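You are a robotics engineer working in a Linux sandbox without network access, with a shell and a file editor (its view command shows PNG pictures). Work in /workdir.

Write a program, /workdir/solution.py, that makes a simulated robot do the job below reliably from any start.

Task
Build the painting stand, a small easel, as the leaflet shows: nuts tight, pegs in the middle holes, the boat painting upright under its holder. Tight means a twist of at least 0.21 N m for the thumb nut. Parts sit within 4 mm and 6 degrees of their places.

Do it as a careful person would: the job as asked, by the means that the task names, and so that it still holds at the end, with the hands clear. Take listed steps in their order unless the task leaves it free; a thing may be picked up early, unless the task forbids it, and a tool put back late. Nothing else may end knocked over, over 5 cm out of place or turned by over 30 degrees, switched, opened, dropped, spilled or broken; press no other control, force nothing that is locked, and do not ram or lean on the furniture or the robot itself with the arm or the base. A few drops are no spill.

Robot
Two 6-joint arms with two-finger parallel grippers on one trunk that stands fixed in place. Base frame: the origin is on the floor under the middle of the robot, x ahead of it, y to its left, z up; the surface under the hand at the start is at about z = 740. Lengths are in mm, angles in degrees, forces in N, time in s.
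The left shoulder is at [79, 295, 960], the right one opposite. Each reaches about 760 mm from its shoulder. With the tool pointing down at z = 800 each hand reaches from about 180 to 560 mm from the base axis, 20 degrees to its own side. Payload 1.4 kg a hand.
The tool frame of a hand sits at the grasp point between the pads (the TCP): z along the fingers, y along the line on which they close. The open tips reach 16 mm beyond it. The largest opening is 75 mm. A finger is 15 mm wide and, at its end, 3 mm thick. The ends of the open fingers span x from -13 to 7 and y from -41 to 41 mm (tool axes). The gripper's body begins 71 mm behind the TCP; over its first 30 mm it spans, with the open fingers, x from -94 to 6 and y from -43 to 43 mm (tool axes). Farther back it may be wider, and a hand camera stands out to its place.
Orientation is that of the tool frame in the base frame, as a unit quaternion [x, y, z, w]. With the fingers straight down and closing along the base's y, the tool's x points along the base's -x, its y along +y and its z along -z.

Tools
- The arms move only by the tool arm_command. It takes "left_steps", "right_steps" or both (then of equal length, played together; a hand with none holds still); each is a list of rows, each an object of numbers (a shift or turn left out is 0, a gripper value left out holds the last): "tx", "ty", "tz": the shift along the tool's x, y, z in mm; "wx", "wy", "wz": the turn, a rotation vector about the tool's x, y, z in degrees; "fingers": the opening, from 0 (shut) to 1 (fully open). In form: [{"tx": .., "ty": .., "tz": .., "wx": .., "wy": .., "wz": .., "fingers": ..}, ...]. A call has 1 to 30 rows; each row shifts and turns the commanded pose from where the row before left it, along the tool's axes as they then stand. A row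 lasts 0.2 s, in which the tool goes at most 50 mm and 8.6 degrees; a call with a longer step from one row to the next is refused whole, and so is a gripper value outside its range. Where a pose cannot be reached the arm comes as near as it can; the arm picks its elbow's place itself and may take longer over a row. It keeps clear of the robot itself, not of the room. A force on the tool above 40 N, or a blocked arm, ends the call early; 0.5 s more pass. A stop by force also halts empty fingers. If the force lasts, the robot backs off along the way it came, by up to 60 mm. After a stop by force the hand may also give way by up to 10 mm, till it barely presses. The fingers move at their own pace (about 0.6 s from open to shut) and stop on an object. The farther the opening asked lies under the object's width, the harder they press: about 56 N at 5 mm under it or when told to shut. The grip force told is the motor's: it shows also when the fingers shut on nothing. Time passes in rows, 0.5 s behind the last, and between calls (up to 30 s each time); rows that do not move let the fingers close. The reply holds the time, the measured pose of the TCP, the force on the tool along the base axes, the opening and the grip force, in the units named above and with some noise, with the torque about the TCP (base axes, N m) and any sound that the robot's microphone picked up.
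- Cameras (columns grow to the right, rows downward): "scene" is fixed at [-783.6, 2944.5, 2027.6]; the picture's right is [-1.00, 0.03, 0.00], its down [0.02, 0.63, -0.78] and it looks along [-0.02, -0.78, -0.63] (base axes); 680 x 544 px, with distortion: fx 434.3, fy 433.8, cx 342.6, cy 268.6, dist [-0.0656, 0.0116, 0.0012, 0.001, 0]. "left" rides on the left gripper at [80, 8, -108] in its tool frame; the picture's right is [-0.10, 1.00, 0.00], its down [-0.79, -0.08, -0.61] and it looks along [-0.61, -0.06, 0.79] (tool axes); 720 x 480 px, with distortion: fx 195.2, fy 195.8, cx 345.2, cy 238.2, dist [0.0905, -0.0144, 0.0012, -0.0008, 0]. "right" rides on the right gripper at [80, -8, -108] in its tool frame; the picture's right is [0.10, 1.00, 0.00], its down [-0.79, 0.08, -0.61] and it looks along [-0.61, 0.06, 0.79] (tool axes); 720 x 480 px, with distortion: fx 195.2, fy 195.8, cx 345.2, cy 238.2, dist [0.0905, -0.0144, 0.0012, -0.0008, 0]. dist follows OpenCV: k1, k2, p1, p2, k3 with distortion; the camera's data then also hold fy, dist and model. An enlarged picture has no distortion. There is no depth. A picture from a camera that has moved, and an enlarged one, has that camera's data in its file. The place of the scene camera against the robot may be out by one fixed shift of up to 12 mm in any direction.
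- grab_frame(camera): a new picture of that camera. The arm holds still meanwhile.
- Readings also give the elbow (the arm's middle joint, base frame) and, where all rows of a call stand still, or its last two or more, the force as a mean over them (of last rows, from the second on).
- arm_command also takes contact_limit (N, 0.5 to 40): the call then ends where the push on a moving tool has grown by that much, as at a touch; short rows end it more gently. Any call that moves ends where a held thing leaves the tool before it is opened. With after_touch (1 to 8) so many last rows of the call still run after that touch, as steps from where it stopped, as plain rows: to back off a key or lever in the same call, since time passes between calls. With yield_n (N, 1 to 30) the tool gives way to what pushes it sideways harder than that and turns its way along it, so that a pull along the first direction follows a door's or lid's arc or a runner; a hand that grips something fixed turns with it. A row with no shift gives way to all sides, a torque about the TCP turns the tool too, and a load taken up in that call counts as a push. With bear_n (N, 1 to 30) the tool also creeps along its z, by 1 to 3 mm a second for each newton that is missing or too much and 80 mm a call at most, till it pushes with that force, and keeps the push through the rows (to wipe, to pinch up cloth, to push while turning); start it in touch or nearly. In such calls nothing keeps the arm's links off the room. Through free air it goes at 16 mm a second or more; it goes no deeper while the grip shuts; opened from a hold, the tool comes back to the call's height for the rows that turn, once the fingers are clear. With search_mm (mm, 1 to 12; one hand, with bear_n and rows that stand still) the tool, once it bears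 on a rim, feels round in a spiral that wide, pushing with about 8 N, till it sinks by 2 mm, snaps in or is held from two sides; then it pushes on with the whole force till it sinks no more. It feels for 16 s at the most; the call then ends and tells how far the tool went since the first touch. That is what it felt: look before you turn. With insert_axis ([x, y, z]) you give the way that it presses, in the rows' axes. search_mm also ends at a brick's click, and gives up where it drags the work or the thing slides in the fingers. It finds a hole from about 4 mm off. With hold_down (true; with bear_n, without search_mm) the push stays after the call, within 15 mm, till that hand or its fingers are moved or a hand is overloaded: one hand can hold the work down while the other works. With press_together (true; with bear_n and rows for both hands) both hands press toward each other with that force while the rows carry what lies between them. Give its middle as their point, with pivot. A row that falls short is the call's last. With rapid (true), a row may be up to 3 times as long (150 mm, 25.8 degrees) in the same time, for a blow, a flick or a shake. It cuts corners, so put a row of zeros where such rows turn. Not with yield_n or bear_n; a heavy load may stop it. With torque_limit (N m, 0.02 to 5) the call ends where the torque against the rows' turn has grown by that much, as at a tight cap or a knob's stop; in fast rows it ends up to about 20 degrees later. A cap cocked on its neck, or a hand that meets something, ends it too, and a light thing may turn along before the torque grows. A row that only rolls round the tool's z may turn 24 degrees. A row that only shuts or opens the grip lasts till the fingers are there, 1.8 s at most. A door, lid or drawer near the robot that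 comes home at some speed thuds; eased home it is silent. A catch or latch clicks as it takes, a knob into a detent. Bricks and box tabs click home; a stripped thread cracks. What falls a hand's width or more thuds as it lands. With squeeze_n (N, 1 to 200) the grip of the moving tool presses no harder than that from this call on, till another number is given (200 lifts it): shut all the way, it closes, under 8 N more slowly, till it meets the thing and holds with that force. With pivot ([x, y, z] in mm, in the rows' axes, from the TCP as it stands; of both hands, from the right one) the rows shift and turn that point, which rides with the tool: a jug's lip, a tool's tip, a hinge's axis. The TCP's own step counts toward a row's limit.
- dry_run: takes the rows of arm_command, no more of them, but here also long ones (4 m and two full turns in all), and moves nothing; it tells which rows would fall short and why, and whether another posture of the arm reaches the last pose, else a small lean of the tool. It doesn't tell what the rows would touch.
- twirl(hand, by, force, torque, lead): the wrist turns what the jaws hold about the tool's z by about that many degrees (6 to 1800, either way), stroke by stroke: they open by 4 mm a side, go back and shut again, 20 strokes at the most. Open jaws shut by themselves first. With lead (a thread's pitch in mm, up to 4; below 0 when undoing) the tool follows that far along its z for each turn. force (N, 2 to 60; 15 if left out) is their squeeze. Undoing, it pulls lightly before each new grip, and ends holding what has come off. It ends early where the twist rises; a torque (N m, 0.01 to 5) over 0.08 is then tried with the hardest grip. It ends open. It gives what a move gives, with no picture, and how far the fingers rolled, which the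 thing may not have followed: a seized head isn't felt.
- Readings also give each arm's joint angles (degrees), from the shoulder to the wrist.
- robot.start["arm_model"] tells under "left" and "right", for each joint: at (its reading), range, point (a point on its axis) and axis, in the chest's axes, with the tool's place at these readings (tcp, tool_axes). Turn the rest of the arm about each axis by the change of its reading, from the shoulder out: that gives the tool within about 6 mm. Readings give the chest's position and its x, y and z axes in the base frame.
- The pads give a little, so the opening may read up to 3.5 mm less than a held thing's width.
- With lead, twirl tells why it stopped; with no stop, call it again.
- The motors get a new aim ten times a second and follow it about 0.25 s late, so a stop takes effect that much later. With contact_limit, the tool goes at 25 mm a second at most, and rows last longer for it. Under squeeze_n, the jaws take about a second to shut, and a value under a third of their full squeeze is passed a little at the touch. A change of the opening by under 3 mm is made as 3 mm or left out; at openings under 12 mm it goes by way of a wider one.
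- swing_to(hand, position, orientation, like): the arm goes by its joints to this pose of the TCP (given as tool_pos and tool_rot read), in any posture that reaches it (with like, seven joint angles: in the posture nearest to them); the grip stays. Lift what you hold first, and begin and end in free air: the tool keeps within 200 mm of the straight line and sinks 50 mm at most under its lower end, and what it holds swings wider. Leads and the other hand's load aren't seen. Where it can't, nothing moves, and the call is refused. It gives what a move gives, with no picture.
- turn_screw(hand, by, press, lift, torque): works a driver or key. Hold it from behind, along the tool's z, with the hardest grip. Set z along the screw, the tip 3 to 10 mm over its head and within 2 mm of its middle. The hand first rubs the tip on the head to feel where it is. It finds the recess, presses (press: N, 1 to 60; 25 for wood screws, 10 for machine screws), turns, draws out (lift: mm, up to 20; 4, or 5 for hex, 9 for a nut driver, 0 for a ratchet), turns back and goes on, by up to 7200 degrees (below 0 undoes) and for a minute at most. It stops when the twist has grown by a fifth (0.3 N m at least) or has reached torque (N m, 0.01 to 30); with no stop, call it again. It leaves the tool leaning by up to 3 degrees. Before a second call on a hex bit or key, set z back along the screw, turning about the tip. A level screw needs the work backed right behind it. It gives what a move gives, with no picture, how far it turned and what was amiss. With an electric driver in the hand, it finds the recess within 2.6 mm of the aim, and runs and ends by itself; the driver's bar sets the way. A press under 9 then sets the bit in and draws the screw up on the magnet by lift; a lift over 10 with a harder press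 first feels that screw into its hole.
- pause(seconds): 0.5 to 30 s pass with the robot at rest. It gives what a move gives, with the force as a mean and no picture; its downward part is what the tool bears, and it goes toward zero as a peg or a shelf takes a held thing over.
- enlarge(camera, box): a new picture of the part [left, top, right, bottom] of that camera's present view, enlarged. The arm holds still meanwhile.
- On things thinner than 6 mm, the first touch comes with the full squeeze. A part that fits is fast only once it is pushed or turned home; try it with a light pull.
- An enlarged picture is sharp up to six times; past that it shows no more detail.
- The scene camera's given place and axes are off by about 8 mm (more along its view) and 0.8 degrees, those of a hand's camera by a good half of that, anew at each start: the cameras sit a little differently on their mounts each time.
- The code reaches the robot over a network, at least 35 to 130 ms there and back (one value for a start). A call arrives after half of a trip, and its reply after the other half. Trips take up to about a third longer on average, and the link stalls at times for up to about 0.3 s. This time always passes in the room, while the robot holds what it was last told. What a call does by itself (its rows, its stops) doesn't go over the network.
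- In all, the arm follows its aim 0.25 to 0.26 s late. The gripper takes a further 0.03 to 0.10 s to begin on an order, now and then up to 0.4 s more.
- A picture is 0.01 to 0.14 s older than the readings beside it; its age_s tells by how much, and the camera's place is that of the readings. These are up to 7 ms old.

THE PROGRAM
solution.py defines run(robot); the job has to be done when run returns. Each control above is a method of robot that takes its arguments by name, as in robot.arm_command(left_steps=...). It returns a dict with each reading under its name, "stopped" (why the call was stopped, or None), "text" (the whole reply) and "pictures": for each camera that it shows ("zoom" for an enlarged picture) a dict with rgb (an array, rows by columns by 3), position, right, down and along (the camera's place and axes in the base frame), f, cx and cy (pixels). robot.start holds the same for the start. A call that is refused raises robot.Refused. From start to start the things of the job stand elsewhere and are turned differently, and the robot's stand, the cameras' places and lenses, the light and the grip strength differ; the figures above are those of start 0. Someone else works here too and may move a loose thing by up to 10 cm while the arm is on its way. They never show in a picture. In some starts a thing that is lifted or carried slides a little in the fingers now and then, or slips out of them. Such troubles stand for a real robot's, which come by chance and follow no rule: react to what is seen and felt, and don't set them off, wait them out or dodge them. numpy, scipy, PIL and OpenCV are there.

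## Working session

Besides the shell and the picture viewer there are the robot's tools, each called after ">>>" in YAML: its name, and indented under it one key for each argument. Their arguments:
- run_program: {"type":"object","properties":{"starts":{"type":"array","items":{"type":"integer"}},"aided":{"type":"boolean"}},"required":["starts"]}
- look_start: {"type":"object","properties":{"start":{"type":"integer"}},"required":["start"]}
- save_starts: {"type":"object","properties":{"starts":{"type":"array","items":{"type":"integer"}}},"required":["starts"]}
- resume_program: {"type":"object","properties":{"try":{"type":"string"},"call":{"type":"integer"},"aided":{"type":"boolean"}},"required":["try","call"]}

Start 0 reads:
time_s: 0.0
left_tool_pos: [328.6, 221.4, 1004.4]
left_tool_rot: [0.0, 1.0, 0.002, 0.002]
left_wrist_force: [0.9, 0.6, -0.1]
left_wrist_torque: [-0.02, 0.0, -0.02]
left_grip_width: 75.0
left_gripper_force: 0.1
left_joint angles: [14.3, 11.1, 0.0, 86.8, 81.9, 90.3, 14.3]
left_elbow: [129.0, 282.0, 1219.1]
right_tool_pos: [265.2, -68.9, 978.4]
right_tool_rot: [-0.002, 1.0, 0.0, 0.004]
right_wrist_force: [0.3, 0.8, -0.1]
right_wrist_torque: [0.02, 0.03, 0.03]
right_grip_width: 75.0
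right_gripper_force: 0.0
right_joint angles: [43.0, 14.5, 0.0, 88.5, 76.7, 90.3, 42.8]
right_elbow: [122.9, -240.9, 1216.0]
chest position: [0.1, 0.0, 959.9]
chest axes: [[1.0, 0.0, 0.0], [0.0, 1.0, 0.0], [0.0, 0.0, 1.0]]
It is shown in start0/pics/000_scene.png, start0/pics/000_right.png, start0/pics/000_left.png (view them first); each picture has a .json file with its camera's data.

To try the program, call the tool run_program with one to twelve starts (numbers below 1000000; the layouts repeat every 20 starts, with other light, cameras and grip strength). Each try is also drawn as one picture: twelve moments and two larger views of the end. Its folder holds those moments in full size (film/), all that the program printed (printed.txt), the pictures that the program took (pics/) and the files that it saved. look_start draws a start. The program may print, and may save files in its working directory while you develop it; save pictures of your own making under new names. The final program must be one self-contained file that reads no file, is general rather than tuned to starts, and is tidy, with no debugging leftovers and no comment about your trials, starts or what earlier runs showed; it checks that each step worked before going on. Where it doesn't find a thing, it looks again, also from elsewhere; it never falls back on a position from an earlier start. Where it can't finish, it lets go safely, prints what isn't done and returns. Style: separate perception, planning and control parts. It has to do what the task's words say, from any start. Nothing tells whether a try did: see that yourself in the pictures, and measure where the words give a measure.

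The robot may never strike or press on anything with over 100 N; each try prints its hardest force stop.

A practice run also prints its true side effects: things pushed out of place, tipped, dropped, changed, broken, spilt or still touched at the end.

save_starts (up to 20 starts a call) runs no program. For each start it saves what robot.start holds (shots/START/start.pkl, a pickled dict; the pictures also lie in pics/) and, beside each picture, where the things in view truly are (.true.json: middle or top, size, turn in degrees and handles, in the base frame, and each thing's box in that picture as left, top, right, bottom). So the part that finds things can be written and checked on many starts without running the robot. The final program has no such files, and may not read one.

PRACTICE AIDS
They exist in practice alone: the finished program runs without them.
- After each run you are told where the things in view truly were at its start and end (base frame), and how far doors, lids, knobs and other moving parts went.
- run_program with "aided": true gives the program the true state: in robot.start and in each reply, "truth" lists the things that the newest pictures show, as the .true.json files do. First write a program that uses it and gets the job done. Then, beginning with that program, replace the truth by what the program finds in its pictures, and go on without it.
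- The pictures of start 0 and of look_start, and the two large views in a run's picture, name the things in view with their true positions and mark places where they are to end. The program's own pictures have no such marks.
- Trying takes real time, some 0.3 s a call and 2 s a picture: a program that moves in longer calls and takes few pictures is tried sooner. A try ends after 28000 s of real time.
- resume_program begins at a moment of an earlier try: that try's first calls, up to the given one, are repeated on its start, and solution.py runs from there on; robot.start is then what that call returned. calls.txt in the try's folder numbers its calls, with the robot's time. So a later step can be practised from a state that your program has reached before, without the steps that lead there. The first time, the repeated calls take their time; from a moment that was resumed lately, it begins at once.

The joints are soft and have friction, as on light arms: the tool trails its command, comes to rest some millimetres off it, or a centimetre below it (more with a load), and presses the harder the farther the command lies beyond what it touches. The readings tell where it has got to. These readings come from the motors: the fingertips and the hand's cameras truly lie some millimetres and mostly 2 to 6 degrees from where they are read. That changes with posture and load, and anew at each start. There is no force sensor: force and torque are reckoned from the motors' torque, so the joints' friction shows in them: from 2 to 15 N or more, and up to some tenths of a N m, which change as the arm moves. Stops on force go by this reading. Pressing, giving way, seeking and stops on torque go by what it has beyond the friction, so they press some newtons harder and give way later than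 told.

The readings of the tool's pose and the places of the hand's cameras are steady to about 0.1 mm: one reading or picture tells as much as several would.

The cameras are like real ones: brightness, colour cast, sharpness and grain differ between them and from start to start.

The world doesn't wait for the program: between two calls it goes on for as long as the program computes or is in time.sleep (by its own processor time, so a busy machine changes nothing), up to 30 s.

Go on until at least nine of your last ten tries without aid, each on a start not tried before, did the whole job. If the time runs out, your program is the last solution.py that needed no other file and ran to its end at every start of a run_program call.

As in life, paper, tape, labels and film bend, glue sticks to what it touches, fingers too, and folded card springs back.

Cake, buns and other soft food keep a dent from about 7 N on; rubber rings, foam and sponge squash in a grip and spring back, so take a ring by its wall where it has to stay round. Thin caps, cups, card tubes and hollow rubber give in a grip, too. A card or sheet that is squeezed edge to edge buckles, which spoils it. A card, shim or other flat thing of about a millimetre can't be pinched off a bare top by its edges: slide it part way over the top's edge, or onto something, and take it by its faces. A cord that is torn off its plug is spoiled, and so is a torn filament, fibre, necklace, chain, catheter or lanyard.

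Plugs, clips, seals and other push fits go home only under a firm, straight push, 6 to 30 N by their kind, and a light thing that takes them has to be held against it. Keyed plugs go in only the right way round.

```bash
cd /workdir; ls -laR . | head -50; cat start0/pics/*.json; nproc; free -g; python3 -c "import cv2, scipy, numpy; print(cv2.__version__, scipy.__version__, numpy.__version__)"; pip list 2>/dev/null
```

```text
.:
total 16
drwxr-xr-x  4 agent agent 4096 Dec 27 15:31 .
drwxr-xr-x 22 root  root  4096 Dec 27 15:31 ..
drwxr-xr-x  2 agent agent 4096 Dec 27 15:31 pics
drwxr-xr-x  3 agent agent 4096 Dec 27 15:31 start0

./pics:
total 8
drwxr-xr-x 2 agent agent 4096 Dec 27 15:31 .
drwxr-xr-x 4 agent agent 4096 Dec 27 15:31 ..

./start0:
total 12
drwxr-xr-x 3 agent agent 4096 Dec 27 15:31 .
drwxr-xr-x 4 agent agent 4096 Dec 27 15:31 ..
drwxr-xr-x 2 agent agent 4096 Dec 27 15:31 pics

./start0/pics:
total 1512
drwxr-xr-x 2 agent agent   4096 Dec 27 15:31 .
drwxr-xr-x 3 agent agent   4096 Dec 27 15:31 ..
-rw-r--r-- 1 agent agent    276 Jan  1  1970 000_left.json
-rw-r--r-- 1 agent agent 469219 Jan  1  1970 000_left.png
-rw-r--r-- 1 agent agent    274 Jan  1  1970 000_right.json
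-rw-r--r-- 1 agent agent 483202 Jan  1  1970 000_right.png
-rw-r--r-- 1 agent agent    274 Jan  1  1970 000_scene.json
-rw-r--r-- 1 agent agent 571606 Jan  1  1970 000_scene.png
{"position": [249.3, 228.2, 1111.5], "right": [0.0967, 0.9953, 0.0049], "down": [0.7843, -0.0792, 0.6153], "along": [0.6128, -0.0558, -0.7883], "f": 195.2, "cx": 345.2, "cy": 238.2, "fy": 195.8, "dist": [0.0905, -0.0144, 0.0012, -0.0008, 0], "model": "radial", "age_s": 0.039}{"position": [184.3, -76.8, 1085.2], "right": [-0.101, 0.9949, 0.0003], "down": [0.7818, 0.0791, 0.6184], "along": [0.6152, 0.0627, -0.7858], "f": 195.2, "cx": 345.2, "cy": 238.2, "fy": 195.8, "dist": [0.0905, -0.0144, 0.0012, -0.0008, 0], "model": "radial", "age_s": 0.052}{"position": [-783.6, 2944.5, 2027.6], "right": [-0.9996, 0.0284, 0.0], "down": [0.0178, 0.6268, -0.779], "along": [-0.0221, -0.7786, -0.6271], "f": 434.3, "cx": 342.6, "cy": 268.6, "fy": 433.8, "dist": [-0.0656, 0.0116, 0.0012, 0.001, 0], "model": "radial", "age_s": 0.021}2
               total        used        free      shared  buff/cache   available
Mem:               3           0           3           0           0           3
Swap:              0           0           0
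4.12.0 1.16.1 2.3.5
```

View /workdir/start0/pics/000_scene.png

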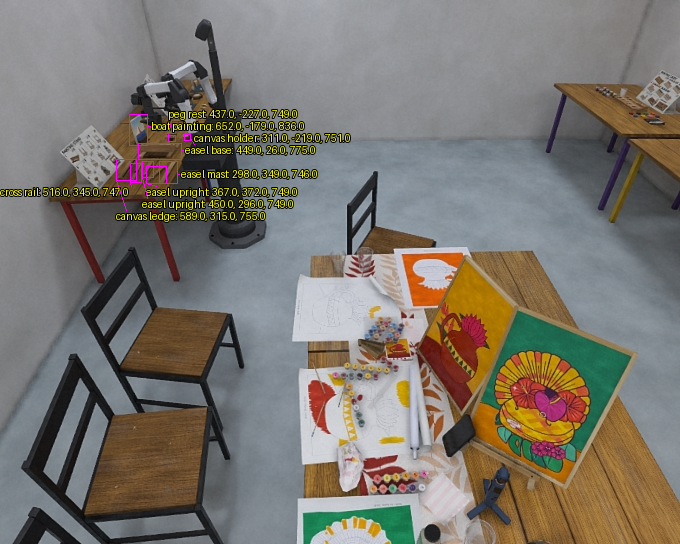

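View /workdir/start0/pics/000_right.png

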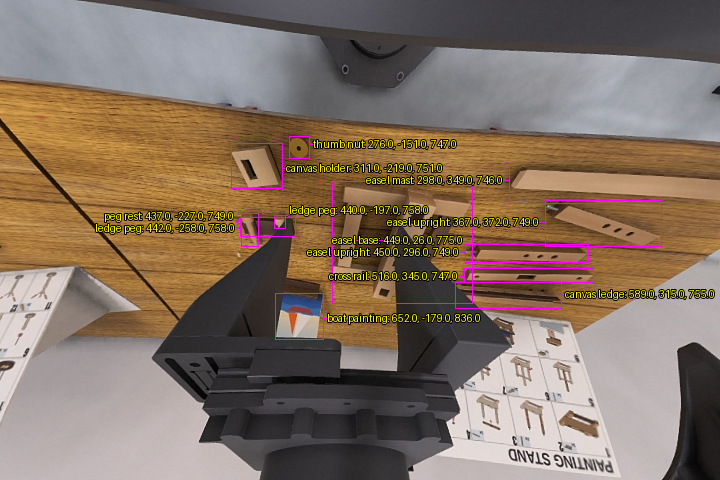

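View /workdir/start0/pics/000_left.png

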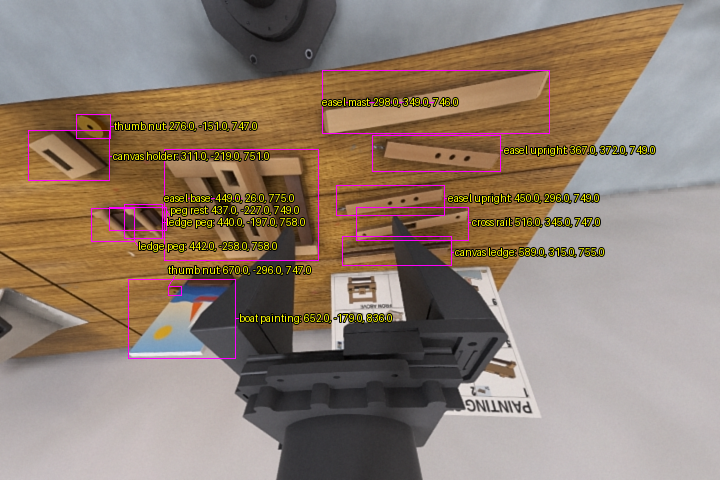

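>>> save_starts:
  starts: [0,1,2,3,4,5,6,7,8,9,10,11,12,13,14,15,16,17,18,19]

```text
shots/0: start.pkl, pics/000_scene.true.json, pics/000_right.true.json, pics/000_left.true.json
shots/1: start.pkl, pics/000_scene.true.json, pics/000_right.true.json, pics/000_left.true.json
shots/2: start.pkl, pics/000_scene.true.json, pics/000_right.true.json, pics/000_left.true.json
shots/3: start.pkl, pics/000_scene.true.json, pics/000_right.true.json, pics/000_left.true.json
shots/4: start.pkl, pics/000_scene.true.json, pics/000_right.true.json, pics/000_left.true.json
shots/5: start.pkl, pics/000_scene.true.json, pics/000_right.true.json, pics/000_left.true.json
shots/6: start.pkl, pics/000_scene.true.json, pics/000_right.true.json, pics/000_left.true.json
shots/7: start.pkl, pics/000_scene.true.json, pics/000_right.true.json, pics/000_left.true.json
shots/8: start.pkl, pics/000_scene.true.json, pics/000_right.true.json, pics/000_left.true.json
shots/9: start.pkl, pics/000_scene.true.json, pics/000_right.true.json, pics/000_left.true.json
shots/10: start.pkl, pics/000_scene.true.json, pics/000_right.true.json, pics/000_left.true.json
shots/11: start.pkl, pics/000_scene.true.json, pics/000_right.true.json, pics/000_left.true.json
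shots/12: start.pkl, pics/000_scene.true.json, pics/000_right.true.json, pics/000_left.true.json
shots/13: start.pkl, pics/000_scene.true.json, pics/000_right.true.json, pics/000_left.true.json
shots/14: start.pkl, pics/000_scene.true.json, pics/000_right.true.json, pics/000_left.true.json
shots/15: start.pkl, pics/000_scene.true.json, pics/000_right.true.json, pics/000_left.true.json
shots/16: start.pkl, pics/000_scene.true.json, pics/000_right.true.json, pics/000_left.true.json
shots/17: start.pkl, pics/000_scene.true.json, pics/000_right.true.json, pics/000_left.true.json
shots/18: start.pkl, pics/000_scene.true.json, pics/000_right.true.json, pics/000_left.true.json
shots/19: start.pkl, pics/000_scene.true.json, pics/000_right.true.json, pics/000_left.true.json
```

```bash
cd /workdir; ls -R shots/0; cat shots/0/pics/000_left.true.json; echo; cat shots/0/pics/000_right.true.json; echo; python3 -c "
import pickle
d=pickle.load(open('shots/0/start.pkl','rb'))
for k,v in d.items():
    if k=='pictures':
        for c,p in v.items(): print(c,{a:(b if a!='rgb' else b.shape) for a,b in p.items()})
    else: print(k,v)
"
```

```text
shots/0:
pics
start.pkl

shots/0/pics:
000_left.json
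000_left.png
000_left.true.json
000_right.json
000_right.png
000_right.true.json
000_scene.json
000_scene.png
000_scene.true.json
{"time_s": 0.0, "things": [{"name": "easel base", "centre": [449.0, 26.0, 775.0], "size": [250.0, 220.0, 69.0], "yaw": 176.0, "tilt": 0, "foot_top_z": [740.0, 809.0], "box": [164, 149, 318, 260]}, {"name": "easel upright", "centre": [367.0, 372.0, 749.0], "size": [24.0, 18.0, 211.0], "yaw": -14.0, "tilt": 90, "foot_top_z": [740.0, 758.0], "box": [372, 135, 500, 171]}, {"name": "ledge peg", "centre": [440.0, -197.0, 758.0], "size": [20.0, 20.0, 75.0], "yaw": -88.0, "tilt": 90, "foot_top_z": [747.0, 769.0], "box": [124, 204, 162, 238]}, {"name": "easel upright", "centre": [450.0, 296.0, 749.0], "size": [24.0, 18.0, 211.0], "yaw": 4.0, "tilt": 90, "foot_top_z": [740.0, 758.0], "box": [336, 185, 444, 215]}, {"name": "ledge peg", "centre": [442.0, -258.0, 758.0], "size": [20.0, 20.0, 75.0], "yaw": -88.0, "tilt": 90, "foot_top_z": [747.0, 769.0], "box": [91, 208, 134, 241]}, {"name": "easel mast", "centre": [298.0, 349.0, 746.0], "size": [30.0, 12.0, 310.0], "yaw": 0.0, "tilt": 90, "foot_top_z": [740.0, 752.0], "box": [322, 70, 549, 133]}, {"name": "cross rail", "centre": [516.0, 345.0, 747.0], "size": [236.0, 24.0, 14.0], "yaw": -83.0, "tilt": 0, "foot_top_z": [740.0, 754.0], "box": [356, 207, 468, 240]}, {"name": "canvas ledge", "centre": [589.0, 315.0, 755.0], "size": [250.0, 44.0, 30.0], "yaw": -88.0, "tilt": 0, "foot_top_z": [740.0, 770.0], "box": [342, 236, 451, 265]}, {"name": "canvas holder", "centre": [311.0, -219.0, 751.0], "size": [56.0, 52.0, 23.0], "yaw": -168.0, "tilt": 0, "foot_top_z": [740.0, 763.0], "box": [28, 130, 109, 180]}, {"name": "boat painting", "centre": [652.0, -179.0, 836.0], "size": [130.0, 16.0, 180.0], "yaw": -101.0, "tilt":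 0, "foot_top_z": [746.0, 926.0], "box": [128, 279, 235, 358]}, {"name": "thumb nut", "centre": [276.0, -151.0, 747.0], "size": [28.0, 28.0, 14.0], "yaw": -84.0, "tilt": 0, "foot_top_z": [740.0, 754.0], "box": [76, 114, 110, 138]}, {"name": "thumb nut", "centre": [670.0, -296.0, 747.0], "size": [28.0, 28.0, 14.0], "yaw": -91.0, "tilt": 0, "foot_top_z": [740.0, 754.0], "box": [168, 286, 181, 295]}, {"name": "peg rest", "centre": [437.0, -227.0, 749.0], "size": [100.0, 36.0, 18.0], "yaw": -88.0, "tilt": 0, "foot_top_z": [740.0, 758.0], "box": [109, 207, 166, 230]}]}
{"time_s": 0.0, "things": [{"name": "easel base", "centre": [449.0, 26.0, 775.0], "size": [250.0, 220.0, 69.0], "yaw": 176.0, "tilt": 0, "foot_top_z": [740.0, 809.0], "box": [332, 181, 472, 303]}, {"name": "easel upright", "centre": [367.0, 372.0, 749.0], "size": [24.0, 18.0, 211.0], "yaw": -14.0, "tilt": 90, "foot_top_z": [740.0, 758.0], "box": [545, 200, 661, 246]}, {"name": "ledge peg", "centre": [440.0, -197.0, 758.0], "size": [20.0, 20.0, 75.0], "yaw": -88.0, "tilt": 90, "foot_top_z": [747.0, 769.0], "box": [274, 215, 285, 228]}, {"name": "easel upright", "centre": [450.0, 296.0, 749.0], "size": [24.0, 18.0, 211.0], "yaw": 4.0, "tilt": 90, "foot_top_z": [740.0, 758.0], "box": [465, 244, 588, 262]}, {"name": "ledge peg", "centre": [442.0, -258.0, 758.0], "size": [20.0, 20.0, 75.0], "yaw": -88.0, "tilt": 90, "foot_top_z": [747.0, 769.0], "box": [241, 213, 258, 246]}, {"name": "easel mast", "centre": [298.0, 349.0, 746.0], "size": [30.0, 12.0, 310.0], "yaw": 0.0, "tilt": 90, "foot_top_z": [740.0, 752.0], "box": [509, 163, 728, 203]}, {"name": "cross rail", "centre": [516.0, 345.0, 747.0], "size": [236.0, 24.0, 14.0], "yaw": -83.0, "tilt": 0, "foot_top_z": [740.0, 754.0], "box": [464, 268, 593, 282]}, {"name":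 "canvas ledge", "centre": [589.0, 315.0, 755.0], "size": [250.0, 44.0, 30.0], "yaw": -88.0, "tilt": 0, "foot_top_z": [740.0, 770.0], "box": [455, 282, 561, 308]}, {"name": "canvas holder", "centre": [311.0, -219.0, 751.0], "size": [56.0, 52.0, 23.0], "yaw": -168.0, "tilt": 0, "foot_top_z": [740.0, 763.0], "box": [231, 143, 282, 188]}, {"name": "boat painting", "centre": [652.0, -179.0, 836.0], "size": [130.0, 16.0, 180.0], "yaw": -101.0, "tilt": 0, "foot_top_z": [746.0, 926.0], "box": [275, 293, 323, 339]}, {"name": "thumb nut", "centre": [276.0, -151.0, 747.0], "size": [28.0, 28.0, 14.0], "yaw": -84.0, "tilt": 0, "foot_top_z": [740.0, 754.0], "box": [289, 136, 309, 158]}, {"name": "thumb nut", "centre": [670.0, -296.0, 747.0], "size": [28.0, 28.0, 14.0], "yaw": -91.0, "tilt": 0, "foot_top_z": [740.0, 754.0]}, {"name": "peg rest", "centre": [437.0, -227.0, 749.0], "size": [100.0, 36.0, 18.0], "yaw": -88.0, "tilt": 0, "foot_top_z": [740.0, 758.0], "box": [240, 217, 295, 236]}]}
stopped None
text time_s: 0.0
left_tool_pos: [328.6, 221.4, 1004.4]
left_tool_rot: [0.0, 1.0, 0.002, 0.002]
left_wrist_force: [0.9, 0.6, -0.1]
left_wrist_torque: [-0.02, 0.0, -0.02]
left_grip_width: 75.0
left_gripper_force: 0.1
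left_joint angles: [14.3, 11.1, 0.0, 86.8, 81.9, 90.3, 14.3]
left_elbow: [129.0, 282.0, 1219.1]
right_tool_pos: [265.2, -68.9, 978.4]
right_tool_rot: [-0.002, 1.0, 0.0, 0.004]
right_wrist_force: [0.3, 0.8, -0.1]
right_wrist_torque: [0.02, 0.03, 0.03]
right_grip_width: 75.0
right_gripper_force: 0.0
right_joint angles: [43.0, 14.5, 0.0, 88.5, 76.7, 90.3, 42.8]
right_elbow: [122.9, -240.9, 1216.0]
chest position: [0.1, 0.0, 959.9]
chest axes: [[1.0, 0.0, 0.0], [0.0, 1.0, 0.0], [0.0, 0.0, 1.0]]
time_s 0.0
left_tool_pos [328.6, 221.4, 1004.4]
left_tool_rot [0.0, 1.0, 0.002, 0.002]
left_wrist_force [0.9, 0.6, -0.1]
left_wrist_torque [-0.02, 0.0, -0.02]
left_grip_width 75.0
left_gripper_force 0.1
left_joint angles [14.3, 11.1, 0.0, 86.8, 81.9, 90.3, 14.3]
left_elbow [129.0, 282.0, 1219.1]
right_tool_pos [265.2, -68.9, 978.4]
right_tool_rot [-0.002, 1.0, 0.0, 0.004]
right_wrist_force [0.3, 0.8, -0.1]
right_wrist_torque [0.02, 0.03, 0.03]
right_grip_width 75.0
right_gripper_force 0.0
right_joint angles [43.0, 14.5, 0.0, 88.5, 76.7, 90.3, 42.8]
right_elbow [122.9, -240.9, 1216.0]
chest position [0.1, 0.0, 959.9]
chest axes [[1.0, 0.0, 0.0], [0.0, 1.0, 0.0], [0.0, 0.0, 1.0]]
scene {'position': array([-783.6, 2944.5, 2027.6]), 'right': array([-0.9996,  0.0284,  0.    ]), 'down': array([ 0.0178,  0.6268, -0.779 ]), 'along': array([-0.0221, -0.7786, -0.6271]), 'f': 434.3, 'cx': 342.6, 'cy': 268.6, 'fy': 433.8, 'dist': array([-0.0656,  0.0116,  0.0012,  0.001 ,  0.    ]), 'model': 'radial', 'age_s': 0.021, 'rgb': (544, 680, 3)}
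right {'position': array([ 184.3,  -76.8, 1085.2]), 'right': array([-1.010e-01,  9.949e-01,  3.000e-04]), 'down': array([0.7818, 0.0791, 0.6184]), 'along': array([ 0.6152,  0.0627, -0.7858]), 'f': 195.2, 'cx': 345.2, 'cy': 238.2, 'fy': 195.8, 'dist': array([ 0.0905, -0.0144,  0.0012, -0.0008,  0.    ]), 'model': 'radial', 'age_s': 0.052, 'rgb': (480, 720, 3)}
left {'position': array([ 249.3,  228.2, 1111.5]), 'right': array([0.0967, 0.9953, 0.0049]), 'down': array([ 0.7843, -0.0792,  0.6153]), 'along': array([ 0.6128, -0.0558, -0.7883]), 'f': 195.2, 'cx': 345.2, 'cy': 238.2, 'fy': 195.8, 'dist': array([ 0.0905, -0.0144,  0.0012, -0.0008,  0.    ]), 'model': 'radial', 'age_s': 0.039, 'rgb': (480, 720, 3)}
arm_model {'left': {'at': [14.29, 11.1, 0.0, 86.79, 81.94, 90.28, 14.29], 'range': [[-148.0, 173.0], [-88.0, 118.0], [0.0, 0.0], [2.0, 175.0], [-88.0, 88.0], [2.0, 178.0], [-118.0, 118.0]], 'point': [[60.0, 300.0, -40.9], [79.4, 295.0, 0.0], [79.4, 295.0, 0.0], [128.6, 282.5, 259.1], [371.8, 220.6, 284.9], [410.3, 210.8, 211.0], [372.1, 220.7, 175.6]], 'axis': [[0.0, 0.0, -1.0], [0.2468, 0.9691, 0.0], [0.0, 0.0, 0.0], [0.2468, 0.9691, 0.0], [0.2468, 0.9691, 0.0], [0.9691, -0.2468, 0.0029], [-0.004, -0.004, 1.0]], 'slides': [False, False, False, False, False, False, False], 'tcp': [328.6, 221.2, 44.4], 'tool_axes': [[-1.0, -0.0001, -0.004], [-0.0001, 1.0, 0.004], [0.004, 0.004, -1.0]]}, 'right': {'at': [42.98, 14.52, 0.0, 88.45, 76.71, 90.25, 42.82], 'range': [[-148.0, 173.0], [-88.0, 118.0], [0.0, 0.0], [2.0, 175.0], [-88.0, 88.0], [2.0, 178.0], [-118.0, 118.0]], 'point': [[60.0, -300.0, -40.9], [74.6, -286.3, 0.0], [74.6, -286.3, 0.0], [123.0, -241.2, 255.6], [307.6, -69.3, 259.1], [336.8, -42.1, 185.3], [308.1, -69.0, 149.8]], 'axis': [[0.0, 0.0, 1.0], [-0.6817, 0.7316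, 0.0], [0.0, 0.0, 0.0], [-0.6817, 0.7316, 0.0], [-0.6817, 0.7316, 0.0], [-0.7316, -0.6817, -0.0056], [0.0071, 0.0007, -1.0]], 'slides': [False, False, False, False, False, False, False], 'tcp': [265.1, -69.0, 18.5], 'tool_axes': [[-1.0, -0.0028, -0.0071], [-0.0028, 1.0, 0.0006], [0.0071, 0.0007, -1.0]]}}
```

```bash
cd /workdir; cat > tl.py <<'E'
import json,glob
for s in range(20):
    th={}
    for c in ['left','right','scene']:
        for t in json.load(open(f'shots/{s}/pics/000_{c}.true.json'))['things']:
            th[(t['name'],tuple(t['centre']))]=t
    import pickle
    d=pickle.load(open(f'shots/{s}/start.pkl','rb'))
    print('==',s,d['left_tool_pos'],d['right_tool_pos'],d['chest position'],d['scene']['position'] if 'scene' in d else None, d['left']['f'], d['right']['f'])
    for k in sorted(th):
        t=th[k]; print('   ',t['name'],t['centre'],t['size'],t['yaw'],t['tilt'],t['foot_top_z'])
E
python3 tl.py
```

```text
Traceback (most recent call last):
  File "/workdir/tl.py", line 9, in <module>
    print('==',s,d['left_tool_pos'],d['right_tool_pos'],d['chest position'],d['scene']['position'] if 'scene' in d else None, d['left']['f'], d['right']['f'])
                                                                                                                              ~^^^^^^^^
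KeyError: 'left'
```

```bash
cd /workdir; cat > mont.py <<'E'
import sys,cv2,numpy as np
out=sys.argv[1]; nc=int(sys.argv[2]); sc=float(sys.argv[3]); fs=sys.argv[4:]
ims=[cv2.imread(f) for f in fs]
h=max(i.shape[0] for i in ims); w=max(i.shape[1] for i in ims)
nr=(len(ims)+nc-1)//nc
M=np.zeros((nr*h,nc*w,3),np.uint8)
for k,i in enumerate(ims):
    i=i.copy(); cv2.putText(i,fs[k][-28:],(3,14),0,0.5,(0,255,255),1)
    M[k//nc*h:k//nc*h+i.shape[0],k%nc*w:k%nc*w+i.shape[1]]=i
cv2.imwrite(out,cv2.resize(M,None,fx=sc,fy=sc,interpolation=cv2.INTER_AREA if sc<1 else cv2.INTER_CUBIC))
E
mkdir -p v; python3 mont.py v/a.png 2 1 shots/{1,2,3}/pics/000_{right,left}.png
```

```text
(no output)
```

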